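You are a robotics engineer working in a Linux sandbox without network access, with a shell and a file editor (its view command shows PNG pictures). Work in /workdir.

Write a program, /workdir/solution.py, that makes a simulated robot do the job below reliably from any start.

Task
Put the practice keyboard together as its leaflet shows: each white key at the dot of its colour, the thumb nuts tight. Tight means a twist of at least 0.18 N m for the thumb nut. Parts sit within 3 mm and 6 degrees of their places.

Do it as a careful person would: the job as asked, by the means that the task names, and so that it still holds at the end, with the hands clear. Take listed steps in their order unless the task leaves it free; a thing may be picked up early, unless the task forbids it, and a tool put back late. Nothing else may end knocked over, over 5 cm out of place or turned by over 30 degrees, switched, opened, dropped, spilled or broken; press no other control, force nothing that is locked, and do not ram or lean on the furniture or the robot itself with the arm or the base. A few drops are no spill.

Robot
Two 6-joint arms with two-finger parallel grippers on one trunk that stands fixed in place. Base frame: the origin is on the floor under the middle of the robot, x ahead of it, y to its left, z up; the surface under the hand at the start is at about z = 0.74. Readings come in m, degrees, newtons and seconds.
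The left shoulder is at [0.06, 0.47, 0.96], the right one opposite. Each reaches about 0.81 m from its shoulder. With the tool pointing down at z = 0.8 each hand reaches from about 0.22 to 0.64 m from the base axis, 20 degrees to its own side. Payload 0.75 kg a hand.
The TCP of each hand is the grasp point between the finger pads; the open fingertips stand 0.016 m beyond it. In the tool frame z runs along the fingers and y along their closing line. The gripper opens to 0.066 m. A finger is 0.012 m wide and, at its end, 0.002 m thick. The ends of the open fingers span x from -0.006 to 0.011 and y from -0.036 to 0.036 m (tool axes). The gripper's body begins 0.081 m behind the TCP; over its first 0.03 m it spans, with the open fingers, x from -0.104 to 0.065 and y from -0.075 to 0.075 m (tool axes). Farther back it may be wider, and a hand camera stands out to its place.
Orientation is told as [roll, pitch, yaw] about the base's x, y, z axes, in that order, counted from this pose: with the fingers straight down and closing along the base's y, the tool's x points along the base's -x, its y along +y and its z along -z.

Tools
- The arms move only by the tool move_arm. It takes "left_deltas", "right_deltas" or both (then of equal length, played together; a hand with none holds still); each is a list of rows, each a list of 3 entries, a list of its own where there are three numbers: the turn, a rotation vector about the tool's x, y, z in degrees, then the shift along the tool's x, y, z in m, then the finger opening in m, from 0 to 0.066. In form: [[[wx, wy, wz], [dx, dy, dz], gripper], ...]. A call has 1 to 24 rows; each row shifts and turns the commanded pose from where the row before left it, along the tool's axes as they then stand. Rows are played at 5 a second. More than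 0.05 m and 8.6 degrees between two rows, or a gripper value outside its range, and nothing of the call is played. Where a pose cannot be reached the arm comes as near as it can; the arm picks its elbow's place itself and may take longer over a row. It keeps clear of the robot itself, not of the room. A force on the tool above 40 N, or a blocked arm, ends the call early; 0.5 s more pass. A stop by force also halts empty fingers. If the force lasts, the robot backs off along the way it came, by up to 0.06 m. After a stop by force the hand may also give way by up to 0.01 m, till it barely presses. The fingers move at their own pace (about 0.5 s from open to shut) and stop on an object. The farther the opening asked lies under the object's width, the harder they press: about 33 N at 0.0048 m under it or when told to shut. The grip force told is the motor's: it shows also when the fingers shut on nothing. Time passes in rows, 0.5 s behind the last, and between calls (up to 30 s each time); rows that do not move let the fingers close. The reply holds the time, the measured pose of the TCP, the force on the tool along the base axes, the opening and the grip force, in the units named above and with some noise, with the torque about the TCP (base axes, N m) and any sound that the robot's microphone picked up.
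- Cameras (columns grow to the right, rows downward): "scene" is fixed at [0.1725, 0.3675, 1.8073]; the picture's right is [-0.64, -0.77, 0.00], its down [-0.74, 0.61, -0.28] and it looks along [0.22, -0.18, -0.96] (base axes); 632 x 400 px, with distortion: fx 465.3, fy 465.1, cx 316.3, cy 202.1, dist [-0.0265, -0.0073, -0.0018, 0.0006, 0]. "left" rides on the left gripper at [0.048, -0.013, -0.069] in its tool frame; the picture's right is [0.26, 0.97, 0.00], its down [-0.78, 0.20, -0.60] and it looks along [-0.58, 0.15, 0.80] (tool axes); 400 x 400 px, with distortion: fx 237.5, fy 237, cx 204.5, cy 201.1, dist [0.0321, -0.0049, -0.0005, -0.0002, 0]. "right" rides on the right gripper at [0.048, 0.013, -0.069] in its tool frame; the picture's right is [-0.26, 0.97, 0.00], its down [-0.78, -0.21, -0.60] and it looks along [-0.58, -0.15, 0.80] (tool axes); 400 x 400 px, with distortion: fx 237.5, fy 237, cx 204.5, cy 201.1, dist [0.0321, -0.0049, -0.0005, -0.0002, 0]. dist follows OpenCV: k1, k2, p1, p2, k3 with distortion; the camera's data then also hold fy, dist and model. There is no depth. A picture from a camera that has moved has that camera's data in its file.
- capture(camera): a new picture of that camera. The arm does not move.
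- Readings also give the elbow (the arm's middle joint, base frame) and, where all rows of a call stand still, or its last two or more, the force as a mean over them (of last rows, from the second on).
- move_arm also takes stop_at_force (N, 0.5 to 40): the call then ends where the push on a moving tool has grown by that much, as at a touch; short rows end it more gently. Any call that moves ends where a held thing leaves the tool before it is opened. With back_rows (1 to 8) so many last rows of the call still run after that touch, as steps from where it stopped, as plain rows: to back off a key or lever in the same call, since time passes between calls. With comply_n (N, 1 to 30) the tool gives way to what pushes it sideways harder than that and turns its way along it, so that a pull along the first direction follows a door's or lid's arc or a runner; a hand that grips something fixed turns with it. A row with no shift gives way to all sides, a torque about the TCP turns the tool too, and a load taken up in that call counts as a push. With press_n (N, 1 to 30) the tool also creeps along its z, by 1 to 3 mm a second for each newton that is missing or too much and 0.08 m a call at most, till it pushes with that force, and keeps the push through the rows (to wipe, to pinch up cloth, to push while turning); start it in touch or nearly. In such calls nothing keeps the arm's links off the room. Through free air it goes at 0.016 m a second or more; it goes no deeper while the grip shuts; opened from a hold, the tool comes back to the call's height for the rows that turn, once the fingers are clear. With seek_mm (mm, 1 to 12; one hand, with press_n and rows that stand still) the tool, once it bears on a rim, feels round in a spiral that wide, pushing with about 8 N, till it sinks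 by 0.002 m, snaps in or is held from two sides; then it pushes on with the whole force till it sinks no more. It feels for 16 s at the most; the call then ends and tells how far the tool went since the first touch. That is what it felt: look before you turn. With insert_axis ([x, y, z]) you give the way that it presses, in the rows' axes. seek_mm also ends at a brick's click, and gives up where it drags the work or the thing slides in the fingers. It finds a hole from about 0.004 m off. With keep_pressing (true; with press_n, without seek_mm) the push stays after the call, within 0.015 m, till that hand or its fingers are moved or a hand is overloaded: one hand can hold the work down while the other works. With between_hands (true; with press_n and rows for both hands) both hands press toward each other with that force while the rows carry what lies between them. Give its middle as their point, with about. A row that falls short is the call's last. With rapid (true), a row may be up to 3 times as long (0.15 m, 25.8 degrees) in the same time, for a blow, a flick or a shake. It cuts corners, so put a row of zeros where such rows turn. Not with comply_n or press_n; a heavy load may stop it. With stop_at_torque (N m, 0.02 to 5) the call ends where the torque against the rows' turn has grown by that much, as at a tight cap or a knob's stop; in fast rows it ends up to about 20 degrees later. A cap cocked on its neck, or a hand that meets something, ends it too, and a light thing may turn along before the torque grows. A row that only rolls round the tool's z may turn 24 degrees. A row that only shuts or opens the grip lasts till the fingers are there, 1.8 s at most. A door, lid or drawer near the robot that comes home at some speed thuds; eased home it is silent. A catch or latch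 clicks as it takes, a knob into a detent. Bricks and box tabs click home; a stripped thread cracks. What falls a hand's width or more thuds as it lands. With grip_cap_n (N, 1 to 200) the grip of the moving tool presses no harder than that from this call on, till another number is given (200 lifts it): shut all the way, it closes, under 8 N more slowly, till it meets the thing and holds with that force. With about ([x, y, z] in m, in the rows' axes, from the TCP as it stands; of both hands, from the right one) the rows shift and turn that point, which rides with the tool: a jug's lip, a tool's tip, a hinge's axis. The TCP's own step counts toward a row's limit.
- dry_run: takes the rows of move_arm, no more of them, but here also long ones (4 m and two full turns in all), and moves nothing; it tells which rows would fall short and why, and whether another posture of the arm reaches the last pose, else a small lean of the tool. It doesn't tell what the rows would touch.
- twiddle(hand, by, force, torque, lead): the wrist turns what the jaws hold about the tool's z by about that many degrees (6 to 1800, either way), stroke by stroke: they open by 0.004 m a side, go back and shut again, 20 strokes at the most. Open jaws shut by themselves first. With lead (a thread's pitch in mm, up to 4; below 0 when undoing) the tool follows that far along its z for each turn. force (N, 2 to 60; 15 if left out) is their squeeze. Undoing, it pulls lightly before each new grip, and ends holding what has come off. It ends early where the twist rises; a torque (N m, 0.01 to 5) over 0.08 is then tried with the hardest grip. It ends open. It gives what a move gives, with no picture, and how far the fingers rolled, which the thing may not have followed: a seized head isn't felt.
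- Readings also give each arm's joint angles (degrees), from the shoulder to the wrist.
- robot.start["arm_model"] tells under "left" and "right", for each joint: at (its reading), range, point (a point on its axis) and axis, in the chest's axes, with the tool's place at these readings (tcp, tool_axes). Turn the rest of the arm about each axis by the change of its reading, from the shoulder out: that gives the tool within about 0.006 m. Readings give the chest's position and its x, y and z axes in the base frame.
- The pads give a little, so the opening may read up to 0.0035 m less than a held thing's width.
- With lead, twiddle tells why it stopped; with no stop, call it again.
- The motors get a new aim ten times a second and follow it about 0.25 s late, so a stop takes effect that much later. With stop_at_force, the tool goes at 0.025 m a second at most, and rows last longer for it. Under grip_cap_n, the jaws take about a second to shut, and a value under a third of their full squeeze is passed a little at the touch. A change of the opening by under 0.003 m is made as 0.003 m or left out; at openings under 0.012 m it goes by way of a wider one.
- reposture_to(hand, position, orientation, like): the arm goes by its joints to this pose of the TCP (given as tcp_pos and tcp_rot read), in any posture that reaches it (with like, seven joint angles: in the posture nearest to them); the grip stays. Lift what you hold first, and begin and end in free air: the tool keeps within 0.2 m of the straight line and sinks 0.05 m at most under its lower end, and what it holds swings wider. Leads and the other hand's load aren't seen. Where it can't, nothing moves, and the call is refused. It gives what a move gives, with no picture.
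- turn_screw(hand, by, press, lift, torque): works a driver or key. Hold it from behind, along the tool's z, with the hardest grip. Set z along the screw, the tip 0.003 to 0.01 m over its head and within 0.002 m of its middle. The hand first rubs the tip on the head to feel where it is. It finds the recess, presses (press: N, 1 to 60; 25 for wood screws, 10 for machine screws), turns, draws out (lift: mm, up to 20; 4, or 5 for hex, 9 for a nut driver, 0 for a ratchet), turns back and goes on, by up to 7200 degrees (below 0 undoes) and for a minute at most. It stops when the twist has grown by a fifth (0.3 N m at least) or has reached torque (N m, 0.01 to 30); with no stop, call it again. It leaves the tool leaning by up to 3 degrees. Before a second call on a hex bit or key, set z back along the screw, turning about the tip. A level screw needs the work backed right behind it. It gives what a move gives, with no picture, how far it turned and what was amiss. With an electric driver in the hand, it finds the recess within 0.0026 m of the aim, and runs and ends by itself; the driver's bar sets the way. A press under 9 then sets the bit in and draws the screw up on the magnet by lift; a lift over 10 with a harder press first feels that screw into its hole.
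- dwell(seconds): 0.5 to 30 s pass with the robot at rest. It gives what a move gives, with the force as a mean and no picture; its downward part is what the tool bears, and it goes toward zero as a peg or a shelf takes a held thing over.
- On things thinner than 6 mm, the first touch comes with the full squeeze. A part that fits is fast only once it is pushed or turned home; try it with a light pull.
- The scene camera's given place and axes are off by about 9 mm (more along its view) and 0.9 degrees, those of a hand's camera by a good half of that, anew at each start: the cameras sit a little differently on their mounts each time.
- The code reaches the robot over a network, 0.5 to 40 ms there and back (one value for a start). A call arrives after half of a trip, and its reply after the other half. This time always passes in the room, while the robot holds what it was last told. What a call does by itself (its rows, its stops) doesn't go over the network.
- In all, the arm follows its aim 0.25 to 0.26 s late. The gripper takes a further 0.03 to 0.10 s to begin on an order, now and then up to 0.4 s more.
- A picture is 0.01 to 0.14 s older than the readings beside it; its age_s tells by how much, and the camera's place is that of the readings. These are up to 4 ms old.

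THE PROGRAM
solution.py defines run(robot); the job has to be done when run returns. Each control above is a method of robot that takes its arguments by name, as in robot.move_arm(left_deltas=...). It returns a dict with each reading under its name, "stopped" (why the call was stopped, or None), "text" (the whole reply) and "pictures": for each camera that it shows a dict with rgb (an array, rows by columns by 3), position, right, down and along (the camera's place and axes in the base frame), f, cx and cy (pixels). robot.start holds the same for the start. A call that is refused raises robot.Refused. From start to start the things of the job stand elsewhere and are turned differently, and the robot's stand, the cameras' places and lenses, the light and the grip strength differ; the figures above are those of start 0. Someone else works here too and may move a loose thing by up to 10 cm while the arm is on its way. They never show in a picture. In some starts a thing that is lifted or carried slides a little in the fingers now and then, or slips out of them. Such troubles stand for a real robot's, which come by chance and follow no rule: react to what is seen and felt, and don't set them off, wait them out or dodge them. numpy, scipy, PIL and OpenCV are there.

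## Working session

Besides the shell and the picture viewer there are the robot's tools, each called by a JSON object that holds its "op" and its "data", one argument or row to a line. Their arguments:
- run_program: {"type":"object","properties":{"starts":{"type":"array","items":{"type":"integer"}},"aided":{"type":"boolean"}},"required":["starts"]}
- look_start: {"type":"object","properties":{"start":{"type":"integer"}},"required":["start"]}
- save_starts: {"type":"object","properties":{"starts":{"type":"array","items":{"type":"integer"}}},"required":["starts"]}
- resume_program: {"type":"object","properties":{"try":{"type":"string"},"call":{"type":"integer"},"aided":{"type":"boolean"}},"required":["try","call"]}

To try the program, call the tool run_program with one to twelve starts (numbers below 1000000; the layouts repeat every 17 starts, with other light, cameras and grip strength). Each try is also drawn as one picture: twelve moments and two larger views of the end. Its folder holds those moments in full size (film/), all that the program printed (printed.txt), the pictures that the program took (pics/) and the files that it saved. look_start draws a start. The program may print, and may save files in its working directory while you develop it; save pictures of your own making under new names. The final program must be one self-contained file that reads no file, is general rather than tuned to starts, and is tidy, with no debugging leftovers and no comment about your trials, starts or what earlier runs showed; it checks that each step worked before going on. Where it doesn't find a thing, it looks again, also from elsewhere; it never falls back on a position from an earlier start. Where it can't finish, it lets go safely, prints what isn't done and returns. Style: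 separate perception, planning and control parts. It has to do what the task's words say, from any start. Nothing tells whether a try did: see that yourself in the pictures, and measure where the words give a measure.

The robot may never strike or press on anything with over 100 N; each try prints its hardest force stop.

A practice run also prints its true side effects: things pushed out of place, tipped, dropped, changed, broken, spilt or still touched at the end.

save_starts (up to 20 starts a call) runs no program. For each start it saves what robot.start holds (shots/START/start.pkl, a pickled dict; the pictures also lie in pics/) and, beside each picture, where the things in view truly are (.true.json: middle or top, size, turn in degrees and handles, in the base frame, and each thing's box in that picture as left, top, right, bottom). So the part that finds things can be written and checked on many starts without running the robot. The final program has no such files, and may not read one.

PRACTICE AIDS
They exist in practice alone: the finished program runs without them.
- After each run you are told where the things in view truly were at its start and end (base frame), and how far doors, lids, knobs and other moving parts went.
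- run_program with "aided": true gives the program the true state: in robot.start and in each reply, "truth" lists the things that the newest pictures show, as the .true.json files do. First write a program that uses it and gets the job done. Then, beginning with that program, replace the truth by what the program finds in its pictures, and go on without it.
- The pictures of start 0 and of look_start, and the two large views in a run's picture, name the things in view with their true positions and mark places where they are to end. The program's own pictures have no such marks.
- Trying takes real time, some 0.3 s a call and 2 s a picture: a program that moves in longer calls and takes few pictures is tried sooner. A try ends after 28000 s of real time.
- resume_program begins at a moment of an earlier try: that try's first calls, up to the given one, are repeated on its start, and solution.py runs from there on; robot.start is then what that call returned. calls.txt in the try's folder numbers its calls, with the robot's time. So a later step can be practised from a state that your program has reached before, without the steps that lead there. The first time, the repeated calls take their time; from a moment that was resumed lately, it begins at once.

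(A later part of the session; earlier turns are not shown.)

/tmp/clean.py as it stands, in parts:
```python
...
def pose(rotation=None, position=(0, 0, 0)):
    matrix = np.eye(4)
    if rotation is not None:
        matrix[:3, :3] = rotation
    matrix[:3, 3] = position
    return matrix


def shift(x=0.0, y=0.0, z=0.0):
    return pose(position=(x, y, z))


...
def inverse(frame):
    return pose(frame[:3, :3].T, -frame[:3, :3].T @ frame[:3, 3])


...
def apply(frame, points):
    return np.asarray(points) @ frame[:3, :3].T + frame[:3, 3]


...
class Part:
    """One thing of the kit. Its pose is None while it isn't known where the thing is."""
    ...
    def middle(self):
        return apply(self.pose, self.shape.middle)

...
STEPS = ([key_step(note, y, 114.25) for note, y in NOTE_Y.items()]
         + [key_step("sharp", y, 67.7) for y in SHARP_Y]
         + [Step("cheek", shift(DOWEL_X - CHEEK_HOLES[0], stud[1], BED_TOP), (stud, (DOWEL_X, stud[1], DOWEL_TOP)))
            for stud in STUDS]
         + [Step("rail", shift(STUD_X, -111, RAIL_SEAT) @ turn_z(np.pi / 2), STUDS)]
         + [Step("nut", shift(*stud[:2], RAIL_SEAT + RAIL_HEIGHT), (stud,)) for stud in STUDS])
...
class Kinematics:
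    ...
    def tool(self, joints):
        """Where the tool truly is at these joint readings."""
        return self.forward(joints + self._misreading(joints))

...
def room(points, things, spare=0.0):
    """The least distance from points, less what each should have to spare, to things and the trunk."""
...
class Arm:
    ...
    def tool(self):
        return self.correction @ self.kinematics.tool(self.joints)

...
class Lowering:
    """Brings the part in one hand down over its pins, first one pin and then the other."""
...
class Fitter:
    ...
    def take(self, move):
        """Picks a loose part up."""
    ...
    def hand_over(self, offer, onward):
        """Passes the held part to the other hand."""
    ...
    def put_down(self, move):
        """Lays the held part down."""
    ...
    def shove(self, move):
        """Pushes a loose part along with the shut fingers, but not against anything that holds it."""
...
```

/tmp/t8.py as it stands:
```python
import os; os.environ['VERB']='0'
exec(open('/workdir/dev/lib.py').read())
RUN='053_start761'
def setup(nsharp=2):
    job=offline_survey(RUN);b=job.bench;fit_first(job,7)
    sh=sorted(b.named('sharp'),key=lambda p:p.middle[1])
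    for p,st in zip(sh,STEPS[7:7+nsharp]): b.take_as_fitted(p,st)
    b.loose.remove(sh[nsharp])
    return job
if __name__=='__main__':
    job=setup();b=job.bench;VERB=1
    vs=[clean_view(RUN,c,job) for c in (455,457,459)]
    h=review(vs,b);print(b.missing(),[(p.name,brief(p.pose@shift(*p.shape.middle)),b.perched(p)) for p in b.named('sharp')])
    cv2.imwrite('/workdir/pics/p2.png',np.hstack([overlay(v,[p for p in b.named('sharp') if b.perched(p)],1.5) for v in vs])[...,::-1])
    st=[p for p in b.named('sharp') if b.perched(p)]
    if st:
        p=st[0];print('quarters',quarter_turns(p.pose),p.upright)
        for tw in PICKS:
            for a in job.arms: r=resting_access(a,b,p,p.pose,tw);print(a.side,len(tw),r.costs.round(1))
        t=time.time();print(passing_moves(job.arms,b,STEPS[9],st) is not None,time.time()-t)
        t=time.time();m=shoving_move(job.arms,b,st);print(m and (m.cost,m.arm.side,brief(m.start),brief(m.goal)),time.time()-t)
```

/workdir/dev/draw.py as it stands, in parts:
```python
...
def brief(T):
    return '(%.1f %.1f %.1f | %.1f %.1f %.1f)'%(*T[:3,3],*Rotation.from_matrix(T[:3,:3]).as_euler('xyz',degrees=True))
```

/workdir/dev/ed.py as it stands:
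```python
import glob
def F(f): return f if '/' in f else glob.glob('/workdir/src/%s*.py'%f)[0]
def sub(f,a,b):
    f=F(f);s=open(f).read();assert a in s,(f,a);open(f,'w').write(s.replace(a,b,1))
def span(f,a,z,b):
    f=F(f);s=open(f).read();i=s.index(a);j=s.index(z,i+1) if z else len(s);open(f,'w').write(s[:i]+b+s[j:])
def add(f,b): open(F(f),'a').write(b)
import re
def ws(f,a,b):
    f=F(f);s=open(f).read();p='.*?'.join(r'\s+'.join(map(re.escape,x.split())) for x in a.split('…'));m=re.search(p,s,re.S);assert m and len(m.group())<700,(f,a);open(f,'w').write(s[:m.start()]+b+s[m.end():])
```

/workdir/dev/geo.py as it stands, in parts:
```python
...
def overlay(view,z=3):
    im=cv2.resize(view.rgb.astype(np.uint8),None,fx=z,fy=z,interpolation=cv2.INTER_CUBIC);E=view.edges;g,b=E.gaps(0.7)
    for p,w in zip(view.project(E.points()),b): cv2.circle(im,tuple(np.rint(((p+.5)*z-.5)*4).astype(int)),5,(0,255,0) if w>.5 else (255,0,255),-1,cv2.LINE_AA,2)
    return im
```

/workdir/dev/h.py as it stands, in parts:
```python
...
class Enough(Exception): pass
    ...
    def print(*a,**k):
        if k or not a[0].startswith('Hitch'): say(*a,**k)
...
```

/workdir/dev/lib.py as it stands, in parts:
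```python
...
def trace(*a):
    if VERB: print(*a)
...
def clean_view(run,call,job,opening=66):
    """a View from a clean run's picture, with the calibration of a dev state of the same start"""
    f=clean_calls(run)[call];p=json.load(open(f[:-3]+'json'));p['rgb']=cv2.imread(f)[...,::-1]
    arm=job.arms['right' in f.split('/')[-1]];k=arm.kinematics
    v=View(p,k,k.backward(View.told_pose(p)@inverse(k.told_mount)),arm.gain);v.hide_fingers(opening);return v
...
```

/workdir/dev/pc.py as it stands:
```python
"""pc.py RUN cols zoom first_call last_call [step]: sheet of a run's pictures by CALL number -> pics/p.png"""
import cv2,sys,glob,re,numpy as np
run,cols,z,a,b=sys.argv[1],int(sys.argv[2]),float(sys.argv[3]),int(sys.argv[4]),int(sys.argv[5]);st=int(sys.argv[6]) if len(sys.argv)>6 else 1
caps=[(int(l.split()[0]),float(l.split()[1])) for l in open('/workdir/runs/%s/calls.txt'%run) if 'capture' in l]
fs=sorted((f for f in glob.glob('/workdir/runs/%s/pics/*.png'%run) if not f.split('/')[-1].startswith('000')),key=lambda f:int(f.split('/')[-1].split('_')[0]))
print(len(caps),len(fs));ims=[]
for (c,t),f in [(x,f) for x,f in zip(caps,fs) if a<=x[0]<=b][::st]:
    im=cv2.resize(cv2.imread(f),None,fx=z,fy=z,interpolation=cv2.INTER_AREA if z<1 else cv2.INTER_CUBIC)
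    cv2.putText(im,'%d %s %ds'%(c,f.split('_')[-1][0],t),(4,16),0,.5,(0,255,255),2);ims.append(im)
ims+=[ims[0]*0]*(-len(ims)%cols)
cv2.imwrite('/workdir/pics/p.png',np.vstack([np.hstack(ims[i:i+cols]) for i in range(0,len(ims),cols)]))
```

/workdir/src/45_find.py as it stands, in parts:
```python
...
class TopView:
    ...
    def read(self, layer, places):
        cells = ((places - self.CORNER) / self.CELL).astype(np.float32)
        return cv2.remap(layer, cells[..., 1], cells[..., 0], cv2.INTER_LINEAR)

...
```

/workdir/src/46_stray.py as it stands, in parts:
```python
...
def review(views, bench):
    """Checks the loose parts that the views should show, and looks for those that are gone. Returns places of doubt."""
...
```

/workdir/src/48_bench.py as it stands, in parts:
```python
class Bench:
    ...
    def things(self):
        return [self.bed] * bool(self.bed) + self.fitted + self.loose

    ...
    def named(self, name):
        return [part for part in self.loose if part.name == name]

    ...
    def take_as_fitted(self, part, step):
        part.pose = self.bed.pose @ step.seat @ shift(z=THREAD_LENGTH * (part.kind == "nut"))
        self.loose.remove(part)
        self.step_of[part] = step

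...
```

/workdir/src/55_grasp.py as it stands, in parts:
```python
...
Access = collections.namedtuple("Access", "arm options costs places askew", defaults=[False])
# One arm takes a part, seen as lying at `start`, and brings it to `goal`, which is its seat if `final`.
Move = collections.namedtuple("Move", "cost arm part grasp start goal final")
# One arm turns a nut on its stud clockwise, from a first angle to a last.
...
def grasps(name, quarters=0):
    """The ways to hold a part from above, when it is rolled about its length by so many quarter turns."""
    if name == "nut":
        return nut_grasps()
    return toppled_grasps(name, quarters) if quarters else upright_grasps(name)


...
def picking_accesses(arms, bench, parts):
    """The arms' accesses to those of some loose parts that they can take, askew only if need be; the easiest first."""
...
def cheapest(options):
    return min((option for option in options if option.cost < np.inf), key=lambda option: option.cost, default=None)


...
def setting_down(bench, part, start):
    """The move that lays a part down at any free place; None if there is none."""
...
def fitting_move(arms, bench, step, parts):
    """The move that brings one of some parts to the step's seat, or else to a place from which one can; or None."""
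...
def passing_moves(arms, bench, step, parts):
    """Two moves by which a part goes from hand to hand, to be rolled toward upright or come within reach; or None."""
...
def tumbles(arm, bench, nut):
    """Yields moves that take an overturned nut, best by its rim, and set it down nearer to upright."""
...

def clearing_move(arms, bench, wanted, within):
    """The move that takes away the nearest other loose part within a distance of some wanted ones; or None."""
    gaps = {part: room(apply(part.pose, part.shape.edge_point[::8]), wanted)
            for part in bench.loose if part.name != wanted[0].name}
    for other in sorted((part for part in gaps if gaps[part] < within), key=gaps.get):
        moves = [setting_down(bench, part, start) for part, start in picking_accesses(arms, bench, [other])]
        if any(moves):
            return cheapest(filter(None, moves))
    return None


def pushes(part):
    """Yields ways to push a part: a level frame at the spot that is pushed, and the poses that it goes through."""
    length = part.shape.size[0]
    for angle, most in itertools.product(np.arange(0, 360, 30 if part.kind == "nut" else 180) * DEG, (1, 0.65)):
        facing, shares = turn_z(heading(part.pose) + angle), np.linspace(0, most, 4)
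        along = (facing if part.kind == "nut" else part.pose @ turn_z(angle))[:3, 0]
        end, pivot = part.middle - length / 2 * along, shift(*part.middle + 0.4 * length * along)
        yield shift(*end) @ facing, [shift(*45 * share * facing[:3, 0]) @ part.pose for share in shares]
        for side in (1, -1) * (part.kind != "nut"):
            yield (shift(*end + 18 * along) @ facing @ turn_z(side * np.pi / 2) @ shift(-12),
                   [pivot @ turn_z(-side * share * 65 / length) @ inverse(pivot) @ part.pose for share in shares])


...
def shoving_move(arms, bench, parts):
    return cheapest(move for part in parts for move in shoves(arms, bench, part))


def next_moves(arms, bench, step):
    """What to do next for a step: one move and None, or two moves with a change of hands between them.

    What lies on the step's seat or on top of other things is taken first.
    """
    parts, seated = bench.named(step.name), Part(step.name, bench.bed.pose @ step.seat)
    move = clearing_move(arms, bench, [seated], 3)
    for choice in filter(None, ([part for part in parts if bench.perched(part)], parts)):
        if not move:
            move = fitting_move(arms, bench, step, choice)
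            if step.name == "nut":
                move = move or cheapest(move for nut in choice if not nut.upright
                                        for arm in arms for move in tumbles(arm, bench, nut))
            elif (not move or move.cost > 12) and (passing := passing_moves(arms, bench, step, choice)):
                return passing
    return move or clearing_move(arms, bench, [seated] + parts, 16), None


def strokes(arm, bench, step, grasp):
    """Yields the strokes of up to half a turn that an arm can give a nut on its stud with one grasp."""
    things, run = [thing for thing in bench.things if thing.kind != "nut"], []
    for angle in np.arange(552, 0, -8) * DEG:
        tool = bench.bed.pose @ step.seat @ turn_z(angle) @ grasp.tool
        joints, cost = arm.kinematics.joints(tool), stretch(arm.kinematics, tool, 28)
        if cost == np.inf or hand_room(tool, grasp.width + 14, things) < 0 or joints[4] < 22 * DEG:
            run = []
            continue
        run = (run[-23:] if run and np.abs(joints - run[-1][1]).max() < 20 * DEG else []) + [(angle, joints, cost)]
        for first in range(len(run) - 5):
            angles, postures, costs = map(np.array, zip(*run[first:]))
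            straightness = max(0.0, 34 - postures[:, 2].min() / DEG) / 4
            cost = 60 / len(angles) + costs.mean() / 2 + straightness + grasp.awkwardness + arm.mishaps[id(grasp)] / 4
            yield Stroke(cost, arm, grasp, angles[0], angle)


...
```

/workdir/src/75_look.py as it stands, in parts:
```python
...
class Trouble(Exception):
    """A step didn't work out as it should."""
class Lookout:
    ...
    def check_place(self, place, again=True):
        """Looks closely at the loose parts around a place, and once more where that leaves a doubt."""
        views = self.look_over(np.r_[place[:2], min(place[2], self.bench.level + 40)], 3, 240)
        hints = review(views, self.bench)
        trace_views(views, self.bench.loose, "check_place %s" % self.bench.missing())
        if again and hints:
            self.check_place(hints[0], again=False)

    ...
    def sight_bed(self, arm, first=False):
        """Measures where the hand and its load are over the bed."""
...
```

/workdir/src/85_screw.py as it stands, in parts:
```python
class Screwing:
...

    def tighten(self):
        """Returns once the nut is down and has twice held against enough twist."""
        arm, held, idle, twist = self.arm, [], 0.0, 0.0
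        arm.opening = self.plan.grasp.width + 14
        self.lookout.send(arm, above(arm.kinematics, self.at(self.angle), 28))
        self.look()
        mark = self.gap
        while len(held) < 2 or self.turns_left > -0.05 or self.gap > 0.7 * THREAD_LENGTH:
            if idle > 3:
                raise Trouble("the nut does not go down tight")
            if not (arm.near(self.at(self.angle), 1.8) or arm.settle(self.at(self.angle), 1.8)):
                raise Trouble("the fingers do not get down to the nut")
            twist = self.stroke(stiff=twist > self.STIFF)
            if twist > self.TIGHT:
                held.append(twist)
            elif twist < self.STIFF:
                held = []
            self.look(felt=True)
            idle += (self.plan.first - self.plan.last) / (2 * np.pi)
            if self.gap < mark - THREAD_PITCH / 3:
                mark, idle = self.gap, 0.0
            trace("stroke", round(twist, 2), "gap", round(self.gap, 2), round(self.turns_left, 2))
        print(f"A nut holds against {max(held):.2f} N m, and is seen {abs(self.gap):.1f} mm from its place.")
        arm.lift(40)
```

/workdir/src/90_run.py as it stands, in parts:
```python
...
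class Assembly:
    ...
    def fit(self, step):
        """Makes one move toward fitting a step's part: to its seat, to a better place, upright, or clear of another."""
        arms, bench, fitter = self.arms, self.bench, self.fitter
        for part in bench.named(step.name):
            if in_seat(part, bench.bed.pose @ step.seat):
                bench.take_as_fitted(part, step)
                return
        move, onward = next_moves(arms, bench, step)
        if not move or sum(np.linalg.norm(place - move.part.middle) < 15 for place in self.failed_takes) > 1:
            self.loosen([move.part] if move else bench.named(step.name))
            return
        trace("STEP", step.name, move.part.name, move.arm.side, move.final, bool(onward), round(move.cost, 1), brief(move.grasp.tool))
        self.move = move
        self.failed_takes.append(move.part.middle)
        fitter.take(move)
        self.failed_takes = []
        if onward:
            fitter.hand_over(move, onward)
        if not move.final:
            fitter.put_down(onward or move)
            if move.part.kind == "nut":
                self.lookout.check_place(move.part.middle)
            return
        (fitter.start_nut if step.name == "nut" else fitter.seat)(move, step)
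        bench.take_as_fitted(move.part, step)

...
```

View /workdir/pics/p.png

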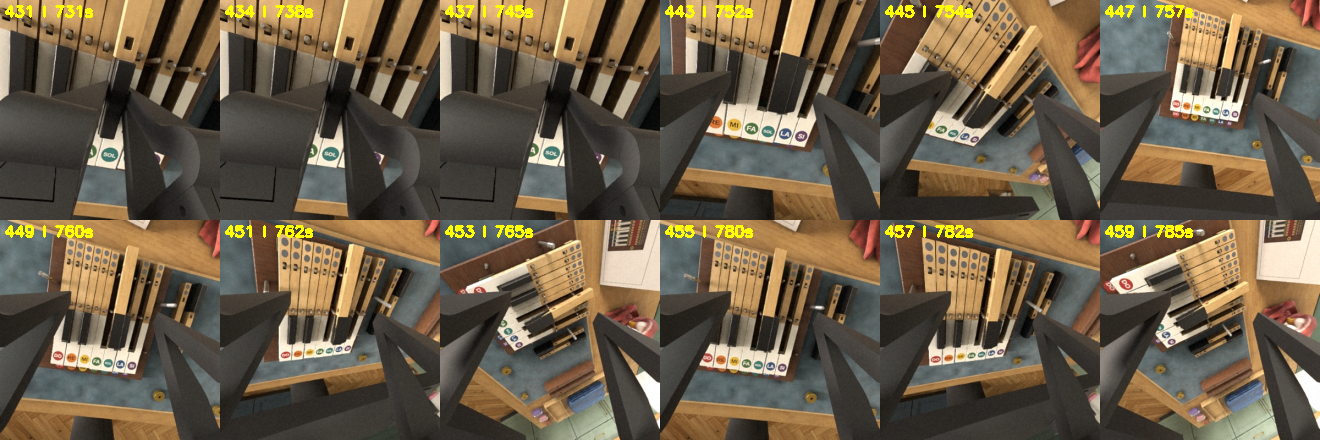

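View /workdir/pics/p2.png

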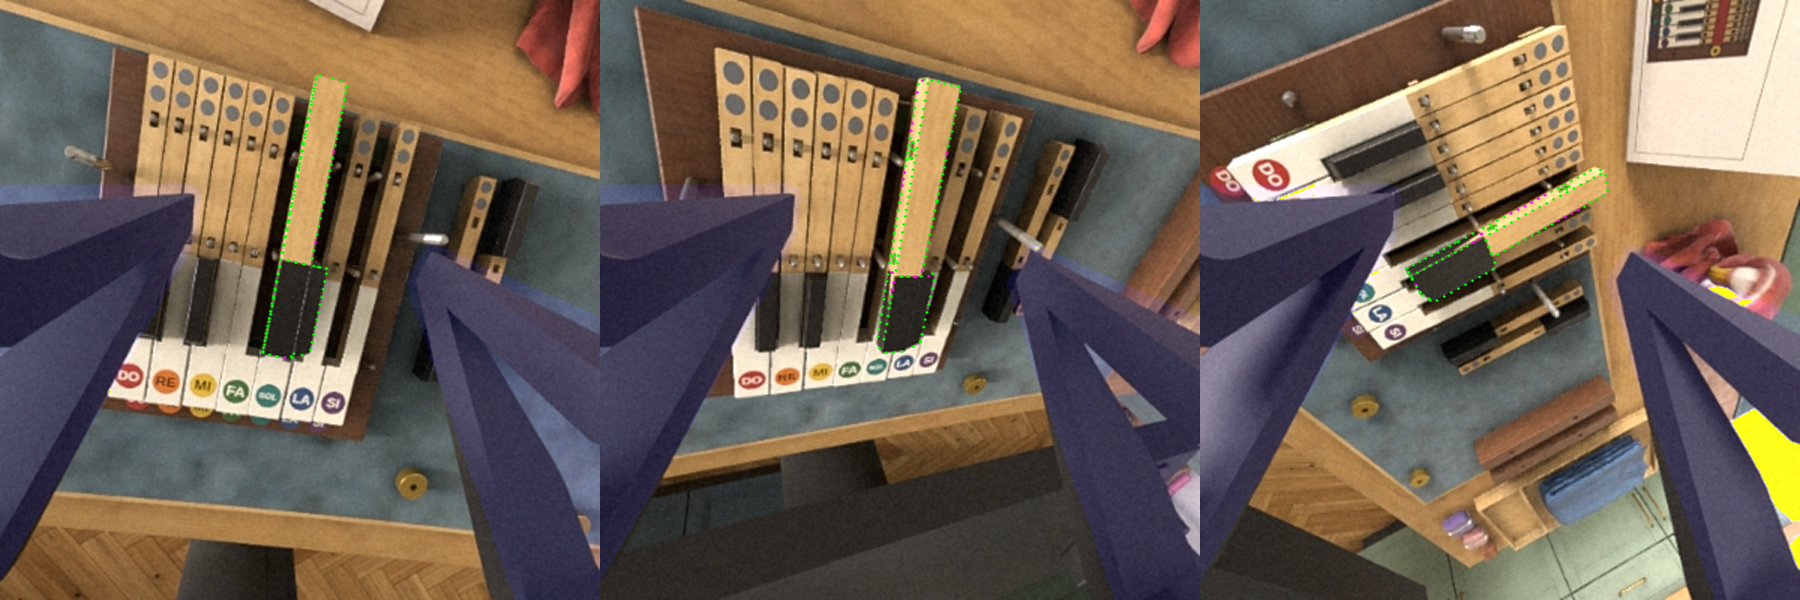

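```bash
cd /workdir && cat > /tmp/e2.py <<'E'
exec(open('/workdir/dev/ed.py').read())
span('55','def clearing_move(','def pushes(','''def close_to(parts, things, distance):
    """Those of some parts that lie within a distance of some things; the nearest first."""
    gaps = {part: room(apply(part.pose, part.shape.edge_point[::8]), things) for part in parts}
    return sorted((part for part in parts if gaps[part] < distance), key=gaps.get)


def clearing_move(arms, bench, parts):
    """The move that takes the first of some parts that can be taken to a free place; or None."""
    for part in parts:
        moves = [setting_down(bench, part, start) for _, start in picking_accesses(arms, bench, [part])]
        if any(moves):
            return cheapest(filter(None, moves))
    return None


''')
span('55','def next_moves(','def strokes(','''def advancing_moves(arms, bench, step, parts):
    """How one of some parts gets on toward its seat: one move and None, or two with a change of hands between them."""
    move = fitting_move(arms, bench, step, parts)
    if step.name == "nut":
        move = move or cheapest(move for nut in parts if not nut.upright
                                for arm in arms for move in tumbles(arm, bench, nut))
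    elif (not move or move.cost > 12) and (passing := passing_moves(arms, bench, step, parts)):
        return passing
    return move, None


def proposals(arms, bench, step):
    """Yields such pairs of moves for a step: first for what lies on its seat, then for what lies on other things."""
    parts = bench.named(step.name)
    seat = [Part(step.name, bench.bed.pose @ shift(z=up) @ step.seat) for up in (0, 14)]
    obstacles, perched = close_to(bench.loose, seat, 3), [part for part in parts if bench.perched(part)]
    if len(obstacles) == 1 and obstacles[0] in parts:
        yield advancing_moves(arms, bench, step, obstacles)
    yield clearing_move(arms, bench, obstacles) or shoving_move(arms, bench, obstacles), None
    if perched:
        yield advancing_moves(arms, bench, step, perched)
        yield clearing_move(arms, bench, perched), None
    yield advancing_moves(arms, bench, step, parts)
    neighbours = close_to([part for part in bench.loose if part not in parts], seat + parts, 16)
    toppled = [part for part in parts if not part.upright and part.kind != "nut"]
    yield clearing_move(arms, bench, neighbours + toppled) or shoving_move(arms, bench, parts), None


def next_moves(arms, bench, step, hard_to_take):
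    """The first proposal that can be carried out. A part is pushed instead where it has proved hard to take."""
    move, onward = next((moves for moves in proposals(arms, bench, step) if moves[0]), (None, None))
    if move and move.grasp.width and hard_to_take(move.part):
        return shoving_move(arms, bench, [move.part]), None
    return move, onward


''')
span('90','        move, onward = next_moves(','    def tighten(','''        self.move, onward = next_moves(arms, bench, step, self.hard_to_take)
        move, earlier, self.failed_takes = self.move, self.failed_takes, []
        if not move:
            raise Trouble("no hand can get at the next part")
        if not move.grasp.width:
            trace("SHOVE", move.part.name, move.arm.side, brief(move.start), brief(move.goal))
            fitter.shove(move)
            return
        trace("STEP", step.name, move.part.name, move.arm.side, move.final, bool(onward), round(move.cost, 1), brief(move.grasp.tool))
        self.failed_takes = earlier + [move.part.middle]
        fitter.take(move)
        self.failed_takes = []
        if onward:
            fitter.hand_over(move, onward)
        if not move.final:
            fitter.put_down(onward or move)
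            if move.part.kind == "nut":
                self.lookout.check_place(move.part.middle)
            return
        (fitter.start_nut if step.name == "nut" else fitter.seat)(move, step)
        bench.take_as_fitted(move.part, step)

    def hard_to_take(self, part):
        """Whether the last two tries at taking a part from this place have failed."""
        return sum(np.linalg.norm(place - part.middle) < 15 for place in self.failed_takes) > 1

''')
sub('55',"# One arm takes a part, seen as lying at `start`, and brings it to `goal`, which is its seat if `final`.","# One arm takes a part, seen as lying at `start`, and brings it to `goal`, which is its seat if `final`.\n# With a grasp of no width, it pushes the part there.")
E
python3 /tmp/e2.py && cat > /tmp/t9.py <<'E'
exec(open('/tmp/t8.py').read().split("if __name__")[0])
job=setup();b=job.bench
vs=[clean_view(RUN,c,job) for c in (455,457,459)];review(vs,b)
def say(ms): return [m and (m.part.name,m.part.middle.round().tolist(),m.arm.side,m.final,m.grasp.width,round(m.cost,1),brief(m.goal)) for m in ms]
t=time.time();ms=next_moves(job.arms,b,STEPS[9],job.hard_to_take);print(say(ms),time.time()-t)
ms[0].part.pose=ms[0].goal
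t=time.time();ms=next_moves(job.arms,b,STEPS[9],job.hard_to_take);print(say(ms),time.time()-t)
for p in b.named('sharp'):
    if p.upright: b.loose.remove(p)
t=time.time();ms=next_moves(job.arms,b,STEPS[9],job.hard_to_take);print(say(ms),time.time()-t)
E
python3 /tmp/t9.py; python3 dev/pc.py 053_start761 4 1.0 425 445
```

```text
[('sharp', [528.0, 46.0, 810.0], 'left', False, np.float64(18.0), np.float64(3.6), '(357.6 429.9 757.8 | 90.0 0.0 -88.9)'), None] 0.8689236640930176
[('sharp', [518.0, -109.0, 766.0], 'right', False, 12.5, np.float64(3.3), '(309.5 103.2 751.5 | 0.0 0.0 -88.9)'), None] 1.5236811637878418
[('sharp', [345.0, 348.0, 758.0], 'left', False, np.float64(18.0), np.float64(-2.9), '(318.2 10.1 919.9 | 45.0 0.0 0.0)'), ('sharp', [345.0, 348.0, 758.0], 'right', False, 12.5, np.float64(1.5), '(379.0 -119.7 751.5 | 0.0 0.0 -43.9)')] 0.7427668571472168
442 442
```

View /workdir/pics/p.png

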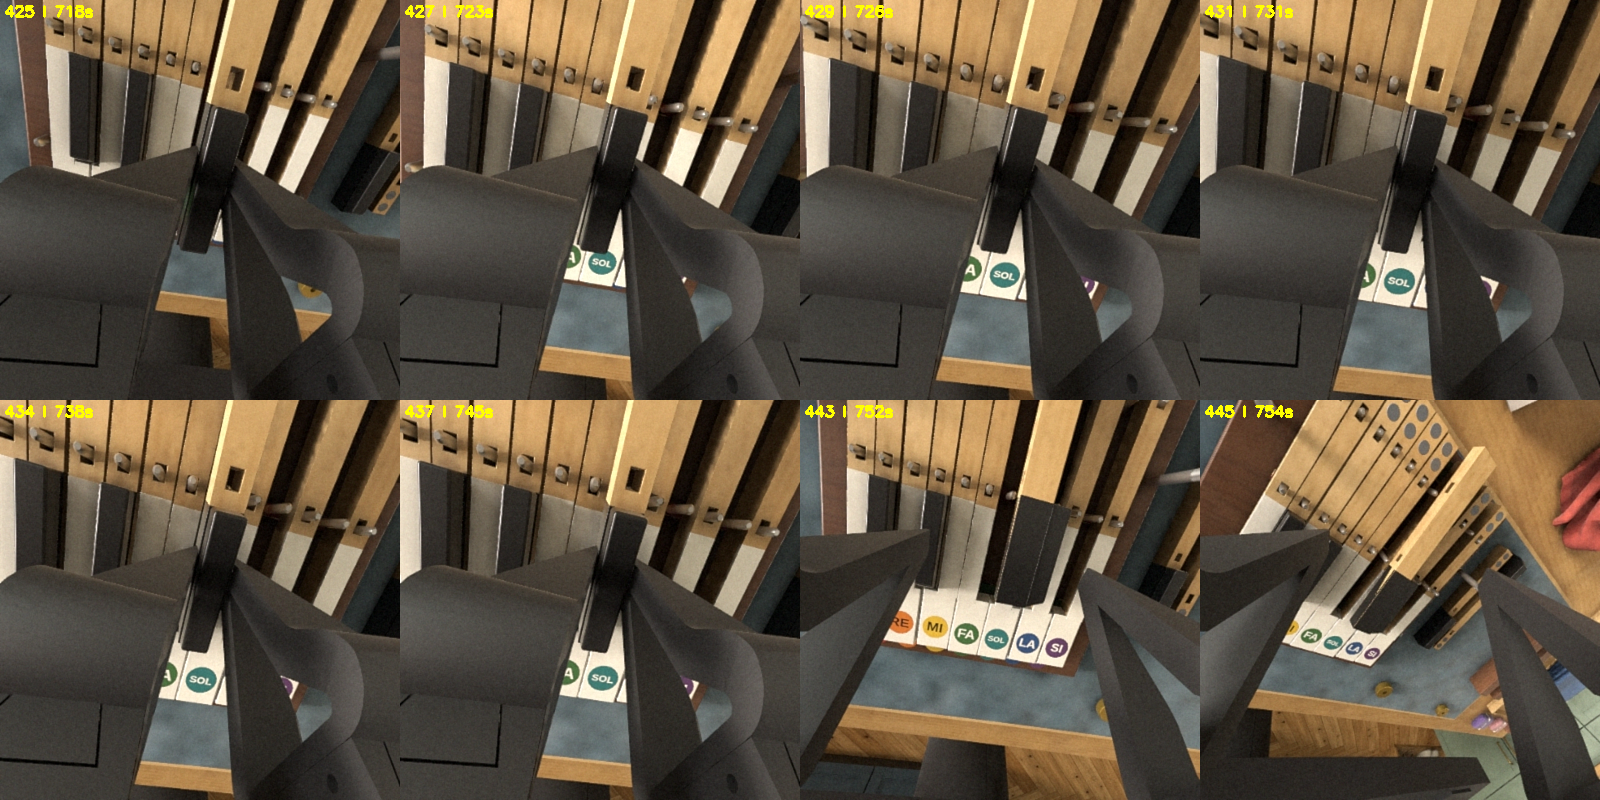

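```bash
cd /workdir && cp -r src old/src_ctx15b && sed -n 84,117p src/22_kit.py && cat > /tmp/t10.py <<'E'
import glob,re,numpy as np,collections
R=[]
for f in sorted(glob.glob('/workdir/runs/0[3-5]*/trace.txt')):
    L=open(f).read().split('\n');name=None;holes=None
    for i,l in enumerate(L):
        if ' STEP ' in l: name=l.split()[4]
        if '  holes' in l: holes=eval(l.split('holes')[1].split(']]')[0]+']]')
        if ' release ' in l:
            m=re.findall(r'-?\d+\.?\d*',l.split('release')[1]);nxt=next((x for x in L[i:] if 'seated [' in x),'')
            mm=re.search(r'\]\] (\S+) \((\S+) (\S+) (\S+) ',nxt)
            after=[x for x in L[i:i+40]];k=next((j for j,x in enumerate(after) if 'STATE' in x),40)
            R.append((f.split('/')[-2],l.split()[0],name,float(m[0]),float(m[3]),mm and mm.group(1),mm and mm.group(4),any('HITCH' in x for x in after[:k]),[h[2] for h in holes]))
for kind,names in (('key','do re mi fa sol la si'.split()),('sharp',['sharp']),('cheek',['cheek']),('rail',['rail'])):
    X=[r for r in R if r[2] in names];z=np.array([r[4] for r in X])
    print(kind,len(X),np.percentile(z,[0,1,5,50,95]).round(1),'lowest',np.percentile([r[3] for r in X],[0,50,100]))
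    for r in X:
        if r[4]<-4.5 or r[7]: print('   ',r)
E
python3 /tmp/t10.py
```

```text
        return apply(self.pose, self.shape.middle)

    @property
    def upright(self):
        return self.pose[2, 2] > 0.95 if self.kind == "nut" else not quarter_turns(self.pose)

    @property
    def on_edge(self):
        """Whether this is a nut that lies on neither face. It mirrors the room then, and its turn is hard to see."""
        return self.kind == "nut" and abs(self.pose[2, 2]) < 0.95

    @property
    def lowest(self):
        return apply(self.pose, self.shape.corners)[:, 2].min()


# A step of the leaflet: the part, its seat in the bed's frame, and the pins (x, y, top) that it goes on to.
Step = collections.namedtuple("Step", "name seat pins")


def key_step(name, y, hole_x):
    return Step(name, shift(BALANCE_X - hole_x, y, KEY_SEAT), ((BALANCE_X, y, BALANCE_TOP), (GUIDE_X, y, GUIDE_TOP)))


STUDS = ((STUD_X, STUD_Y, STUD_TOP), (STUD_X, -STUD_Y, STUD_TOP))
RAIL_SEAT = BED_TOP + CHEEK_HEIGHT
STEPS = ([key_step(note, y, 114.25) for note, y in NOTE_Y.items()]
         + [key_step("sharp", y, 67.7) for y in SHARP_Y]
         + [Step("cheek", shift(DOWEL_X - CHEEK_HOLES[0], stud[1], BED_TOP), (stud, (DOWEL_X, stud[1], DOWEL_TOP)))
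            for stud in STUDS]
         + [Step("rail", shift(STUD_X, -111, RAIL_SEAT) @ turn_z(np.pi / 2), STUDS)]
         + [Step("nut", shift(*stud[:2], RAIL_SEAT + RAIL_HEIGHT), (stud,)) for stud in STUDS])
TABLE, MAT_THICKNESS = 740.0, 9.0

key 613 [-18.1 -17.2  -4.7  -0.7   0.6] lowest [ 0.5  0.5 14.5]
    ('033_start102', '83', 'do', 0.5, -15.6, '0.68', '1.2', False, [-11.0, -4.7])
    ('033_start102', '241', 'si', 0.5, -16.8, '0.67', '0.6', False, [-10.3, -4.4])
    ('033_start105', '229', 'sol', 0.5, -6.2, '0.73', '0.7', False, [-13.3, -5.7])
    ('033_start111', '176', 'mi', 0.5, -8.9, '0.4', '9.2', True, [-12.8, -5.7])
    ('033_start111', '227', 'mi', 0.5, -8.4, '0.55', '0.6', False, [-13.5, -6.1])
    ('033_start117', '90', 'do', 0.5, -16.6, '0.63', '0.8', False, [-10.5, -4.2])
    ('033_start120', '88', 'do', 0.5, -12.4, '0.75', '0.7', False, [-13.4, -7.2])
    ('034_start204', '367', 'si', 0.5, -17.5, '0.74', '0.7', False, [-9.4, -3.7])
    ('034_start209', '86', 'do', 0.5, -16.6, '0.73', '0.8', False, [-10.5, -3.8])
    ('034_start214', '185', 'sol', 0.5, -11.4, '0.71', '0.8', False, [-11.0, -2.9])
    ('034_start215', '233', 'sol', 0.5, -6.4, '0.76', '0.7', False, [-11.5, -4.6])
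    ('035_start221', '436', 'si', 0.5, -17.5, '0.73', '0.9', False, [-9.7, -3.1])
    ('035_start222', '85', 'do', 0.5, -17.5, '0.73', '0.9', False, [-9.4, -3.0])
    ('035_start226', '86', 'do', 0.5, -17.8, '0.73', '1.5', False, [-9.1, -3.2])
    ('035_start232', '220', 'sol', 0.5, -9.5, '0.63', '1.2', False, [-12.5, -6.0])
    ('036_start306', '84', 'do', 0.5, -16.7, '0.78', '0.7', False, [-10.2, -3.9])
    ('036_start307', '84', 'do', 0.5, -16.2, '0.76', '0.9', False, [-10.9, -4.5])
    ('036_start311', '85', 'do', 0.5, -17.2, '0.77', '0.6', False, [-9.7, -3.2])
    ('036_start321', '89', 'do', 0.5, -16.6, '0.71', '0.9', False, [-9.6, -3.0])
    ('037_start408', '86', 'do', 0.5, -15.4, '0.74', '1.1', False, [-11.3, -5.0])
    ('037_start408', '268', 'si', 0.5, -18.0, '0.69', '0.5', False, [-9.1, -3.0])
    ('037_start415', '185', 'fa', 10.499999999999996, -5.4, '0.75', '0.8', False, [-10.3, -3.1])
    ('037_start419', '124', 'do', 0.5, -17.1, '0.67', '0.5', False, [-9.7, -3.5])
    ('042_start613', '83', 'do', 0.5, -13.4, '0.71', '0.7', False, [-13.5, -7.1])
    ('042_start617', '86', 'do', 0.5, -16.8, '0.77', '0.9', False, [-10.4, -3.6])
    ('048_start729', '84', 'do', 0.5, -18.1, '0.76', '0.8', False, [-9.0, -2.7])
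    ('048_start731', '85', 'do', 0.5, -15.9, '0.71', '0.9', False, [-10.7, -4.2])
    ('048_start731', '251', 'si', 0.5, -16.2, '0.68', '0.5', False, [-10.7, -4.3])
    ('048_start732', '84', 'do', 0.5, -14.7, '0.78', '0.7', False, [-11.7, -5.7])
    ('048_start736', '87', 'do', 0.5, -13.8, '0.77', '0.8', False, [-13.0, -6.9])
    ('050_start749', '85', 'do', 0.5, -9.5, '0.72', '1.1', False, [-14.8, -8.5])
sharp 418 [-4.9 -2.9 -1.8 -0.2  1.4] lowest [ 3.5 10.5 14.5]
    ('033_start120', '392', 'sharp', 12.499999999999996, -4.9, '0.64', '18.9', False, [-10.1, -3.8])
cheek 167 [-2.8 -1.7 -0.8  0.8  2.3] lowest [ 0.5  3.5 10.5]
    ('041_start416', '479', 'cheek', 3.5, 2.9, '0.68', '-0.9', True, [-65.6, -9.8])
rail 79 [-3.3 -2.9 -2.3 -0.1  1.5] lowest [0.5 0.5 0.5]
```

```bash
cd /workdir && sed -n 1,16p src/22_kit.py | cut -c1-200; cat > /tmp/t11.py <<'E'
exec(open('/tmp/t8.py').read().split("if __name__")[0])
job=setup();b=job.bench;arm=job.arms[0]
ims=[]
for calls in ((425,427,429,431,434,437),(565,567,571,573)):
  for c in calls:
    v=clean_view(RUN,c,job,12);arm.joints=v.joints;tool=arm.tool
    g=min(grasps('sharp',0),key=lambda g:np.abs((inverse(b.bed.pose@STEPS[9].seat)@tool-g.tool)[:3]*(99,99,99,1))[:2].sum())
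    if c==calls[0]:
        p=Part('sharp',tool@inverse(g.tool));arm.held=p;arm.hold=inverse(g.tool);arm.correction=np.eye(4);arm.width=12;arm.picture=lambda:(setattr(v,'pose',arm.correction@v.pose),v)[1]
        lo=Lowering(job.lookout,arm,STEPS[9],b.bed.pose@STEPS[9].seat)
    job.lookout.sight_bed(arm,c==calls[0])
    print(c,'holes-pins',(lo.holes-lo.pins).round(1).tolist(),brief(inverse(b.bed.pose@STEPS[9].seat)@p.pose),arm.correction[:3,3].round(1),brief(arm.hold@g.tool))
    ims.append(overlay(v,[b.bed,p]+b.fitted,1.25))
cv2.imwrite('/workdir/pics/p.png',np.vstack([np.hstack(ims[2:6]),np.hstack(ims[6:10])])[...,::-1])
E
python3 /tmp/t11.py; sed -n 424,443p runs/053_start761/calls.txt | tr '\n' ';'
```

```text
# The bed's frame: x away from the player, y to the left, the origin in the middle of its underside.
# A part's frame: x along it, from its front end on, and z up from its underside.
NOTES = ("do", "re", "mi", "fa", "sol", "la", "si")
PIN_PITCH = 13.71
PIN_Y = [(5.5 - k) * PIN_PITCH for k in range(12)]
NOTE_Y = dict(zip(NOTES, (PIN_Y[k] for k in (0, 2, 4, 5, 7, 9, 11))))
SHARP_Y = [PIN_Y[k] for k in (1, 3, 6, 8, 10)]
DOT_Y = {note: (3 - k) * 23.5 for k, note in enumerate(NOTES)}
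BED_TOP, KEY_SEAT, KEY_HEIGHT, CHEEK_HEIGHT, RAIL_HEIGHT, NUT_HEIGHT = 16.5, 25.8, 18.0, 36.0, 16.0, 14.0
BALANCE_X, BALANCE_TOP, GUIDE_X, GUIDE_TOP = 19.4, 53.6, 82.5, 47.5
STUD_X, STUD_Y, STUD_TOP, SHANK_TOP, DOWEL_X, DOWEL_TOP = 50.6, 98.0, 84.6, 64.0, -50.2, 30.5
CHEEK_HOLES = (45, 145.8)
THREAD_LENGTH, THREAD_PITCH = 6.0, 1.0
PRINT = 0.03

425 holes-pins [[-5.8, -1.5, 29.7], [-6.4, -3.1, 27.0]] (-5.1 0.3 66.9 | -1.1 8.0 -1.5) [-2.8 -9.2  1.5] (-0.6 1.3 1.4 | -0.4 -4.6 0.6)
427 holes-pins [[-0.2, 0.7, 7.7], [-0.2, 1.0, 14.5]] (-0.2 0.3 34.8 | 0.2 -0.6 0.3) [-4.6 -9.9  2.7] (-0.7 1.4 1.4 | -0.0 -4.3 0.4)
429 holes-pins [[-0.4, 0.3, -5.9], [-0.4, -0.3, -0.7]] (-0.4 0.8 22.8 | 0.0 0.8 -0.5) [-1.  -8.   0.7] (-0.8 1.5 1.7 | -0.3 -5.3 0.6)
431 holes-pins [[1.4, -1.0, -7.4], [1.4, 0.2, 0.9]] (1.5 -2.2 18.1 | -0.5 -2.0 1.0) [-3.3 -6.9  1.9] (-1.2 1.6 1.8 | -0.2 -3.5 -0.2)
434 holes-pins [[1.4, -1.9, -8.7], [1.3, -1.5, -0.6]] (1.4 -2.3 17.0 | -0.6 -1.8 0.3) [-2.7 -7.5  1.9] (-2.0 1.8 2.5 | -0.2 -2.5 -0.3)
437 holes-pins [[1.8, -0.8, -8.0], [1.8, -0.7, 0.1]] (1.9 -0.9 17.7 | -0.3 -1.8 0.1) [ 0.1 -7.5 -0.1] (-2.0 1.7 2.3 | -0.2 -1.4 -0.3)
565 holes-pins [[3.2, -0.1, 36.4], [3.1, -1.3, 42.7]] (3.2 1.1 64.0 | -0.9 -0.2 -1.1) [-3.1 -8.9  1.7] (0.2 0.6 1.3 | -0.3 0.7 0.2)
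567 holes-pins [[-1.3, 1.7, 3.7], [-1.3, 2.3, 9.4]] (-1.3 1.1 31.9 | 0.8 0.3 0.5) [-6.1 -9.6  3.2] (0.2 0.5 1.3 | 0.4 0.8 -0.7)
571 holes-pins [[-9.4, -0.5, -17.6], [-14.8, -1.6, -37.2]] (-3.5 0.7 37.7 | -0.2 24.0 -1.1) [-5.9 -9.3  3.4] (3.3 0.1 2.8 | 0.0 -23.3 0.0)
573 holes-pins [[-10.2, -0.8, -23.7], [-15.5, -1.4, -42.9]] (-4.6 -0.2 31.2 | 0.8 23.6 -0.5) [-3.5 -7.3  1.9] (3.2 0.2 2.8 | -0.0 -23.0 0.3)
424 718.6 s move_arm;425 718.6 s capture;426 723.2 s move_arm;427 723.2 s capture;428 726.5 s move_arm;429 726.5 s capture;430 731.8 s move_arm;431 731.8 s capture;432 733.3 s move_arm;433 738.4 s move_arm;434 738.4 s capture;435 739.9 s move_arm;436 745.0 s move_arm;437 745.0 s capture;438 746.9 s move_arm;439 747.9 s move_arm;440 749.8 s move_arm;441 751.1 s move_arm;442 752.1 s move_arm;443 752.1 s capture;
```

View /workdir/pics/p.png

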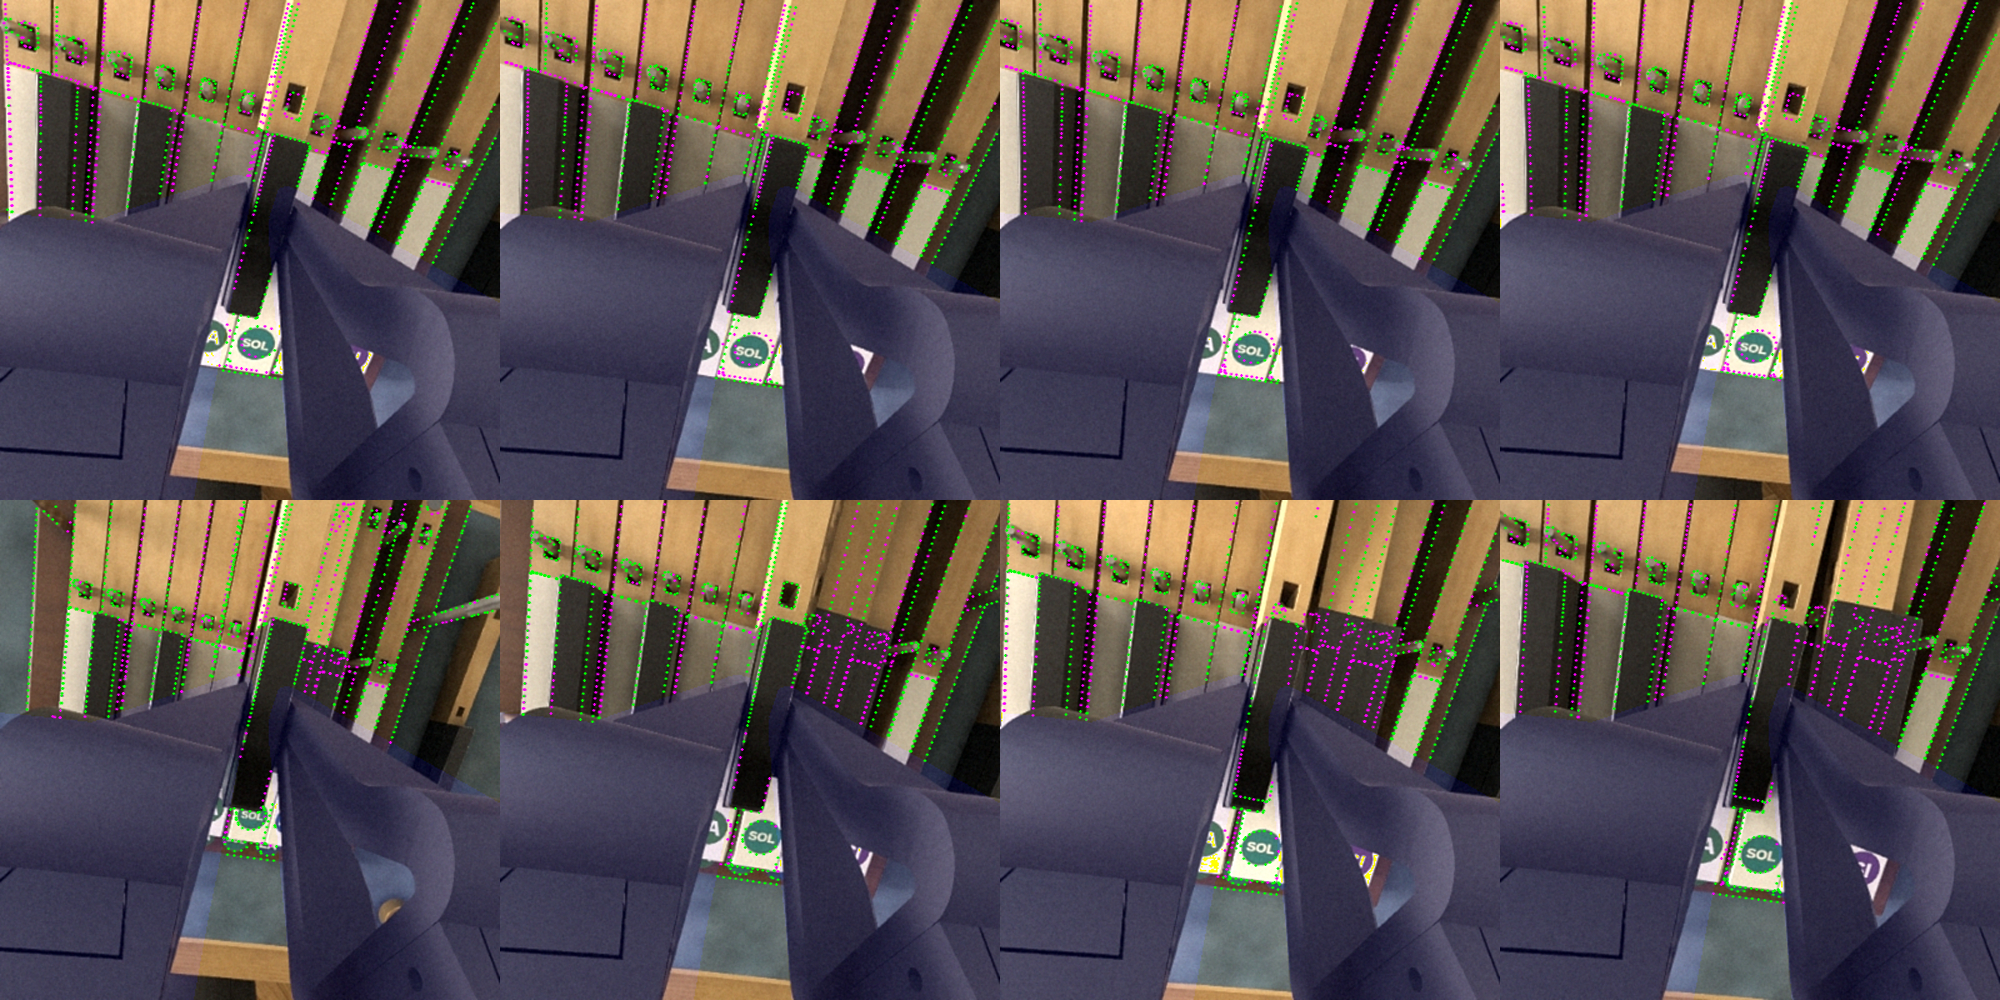

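```bash
cd /workdir && cat >> /tmp/t10.py <<'E'
print()
for kind,names in (('key','do re mi fa sol la si'.split()),('sharp',['sharp'])):
    X=[r for r in R if r[2] in names];z=np.array([-r[8][1] for r in X]);print(kind,np.histogram(z,np.arange(2,13))[0],np.arange(2,13))
print([(r[0],r[1],r[4],r[6],r[8]) for r in R if r[2]=='sharp' and -r[8][1]<5])
E
python3 /tmp/t10.py | tail -3
```

```text
key [  7  28  22  35  57 131 150  97  62  17] [ 2  3  4  5  6  7  8  9 10 11 12]
sharp [  1   5   1   8  23  62 125 111  49  25] [ 2  3  4  5  6  7  8  9 10 11 12]
[('033_start109', '367', -0.2, '0.4', [-11.1, -4.6]), ('033_start120', '392', -4.9, '18.9', [-10.1, -3.8]), ('035_start222', '348', 1.0, '-0.6', [-11.9, -3.0]), ('037_start417', '472', -1.5, '-0.0', [-10.4, -3.4]), ('048_start727', '458', 0.7, '-0.1', [-10.8, -3.9]), ('048_start732', '391', 0.8, '1.0', [-10.4, -3.6]), ('050_start751', '375', 0.7, '0.1', [-10.3, -2.8])]
```

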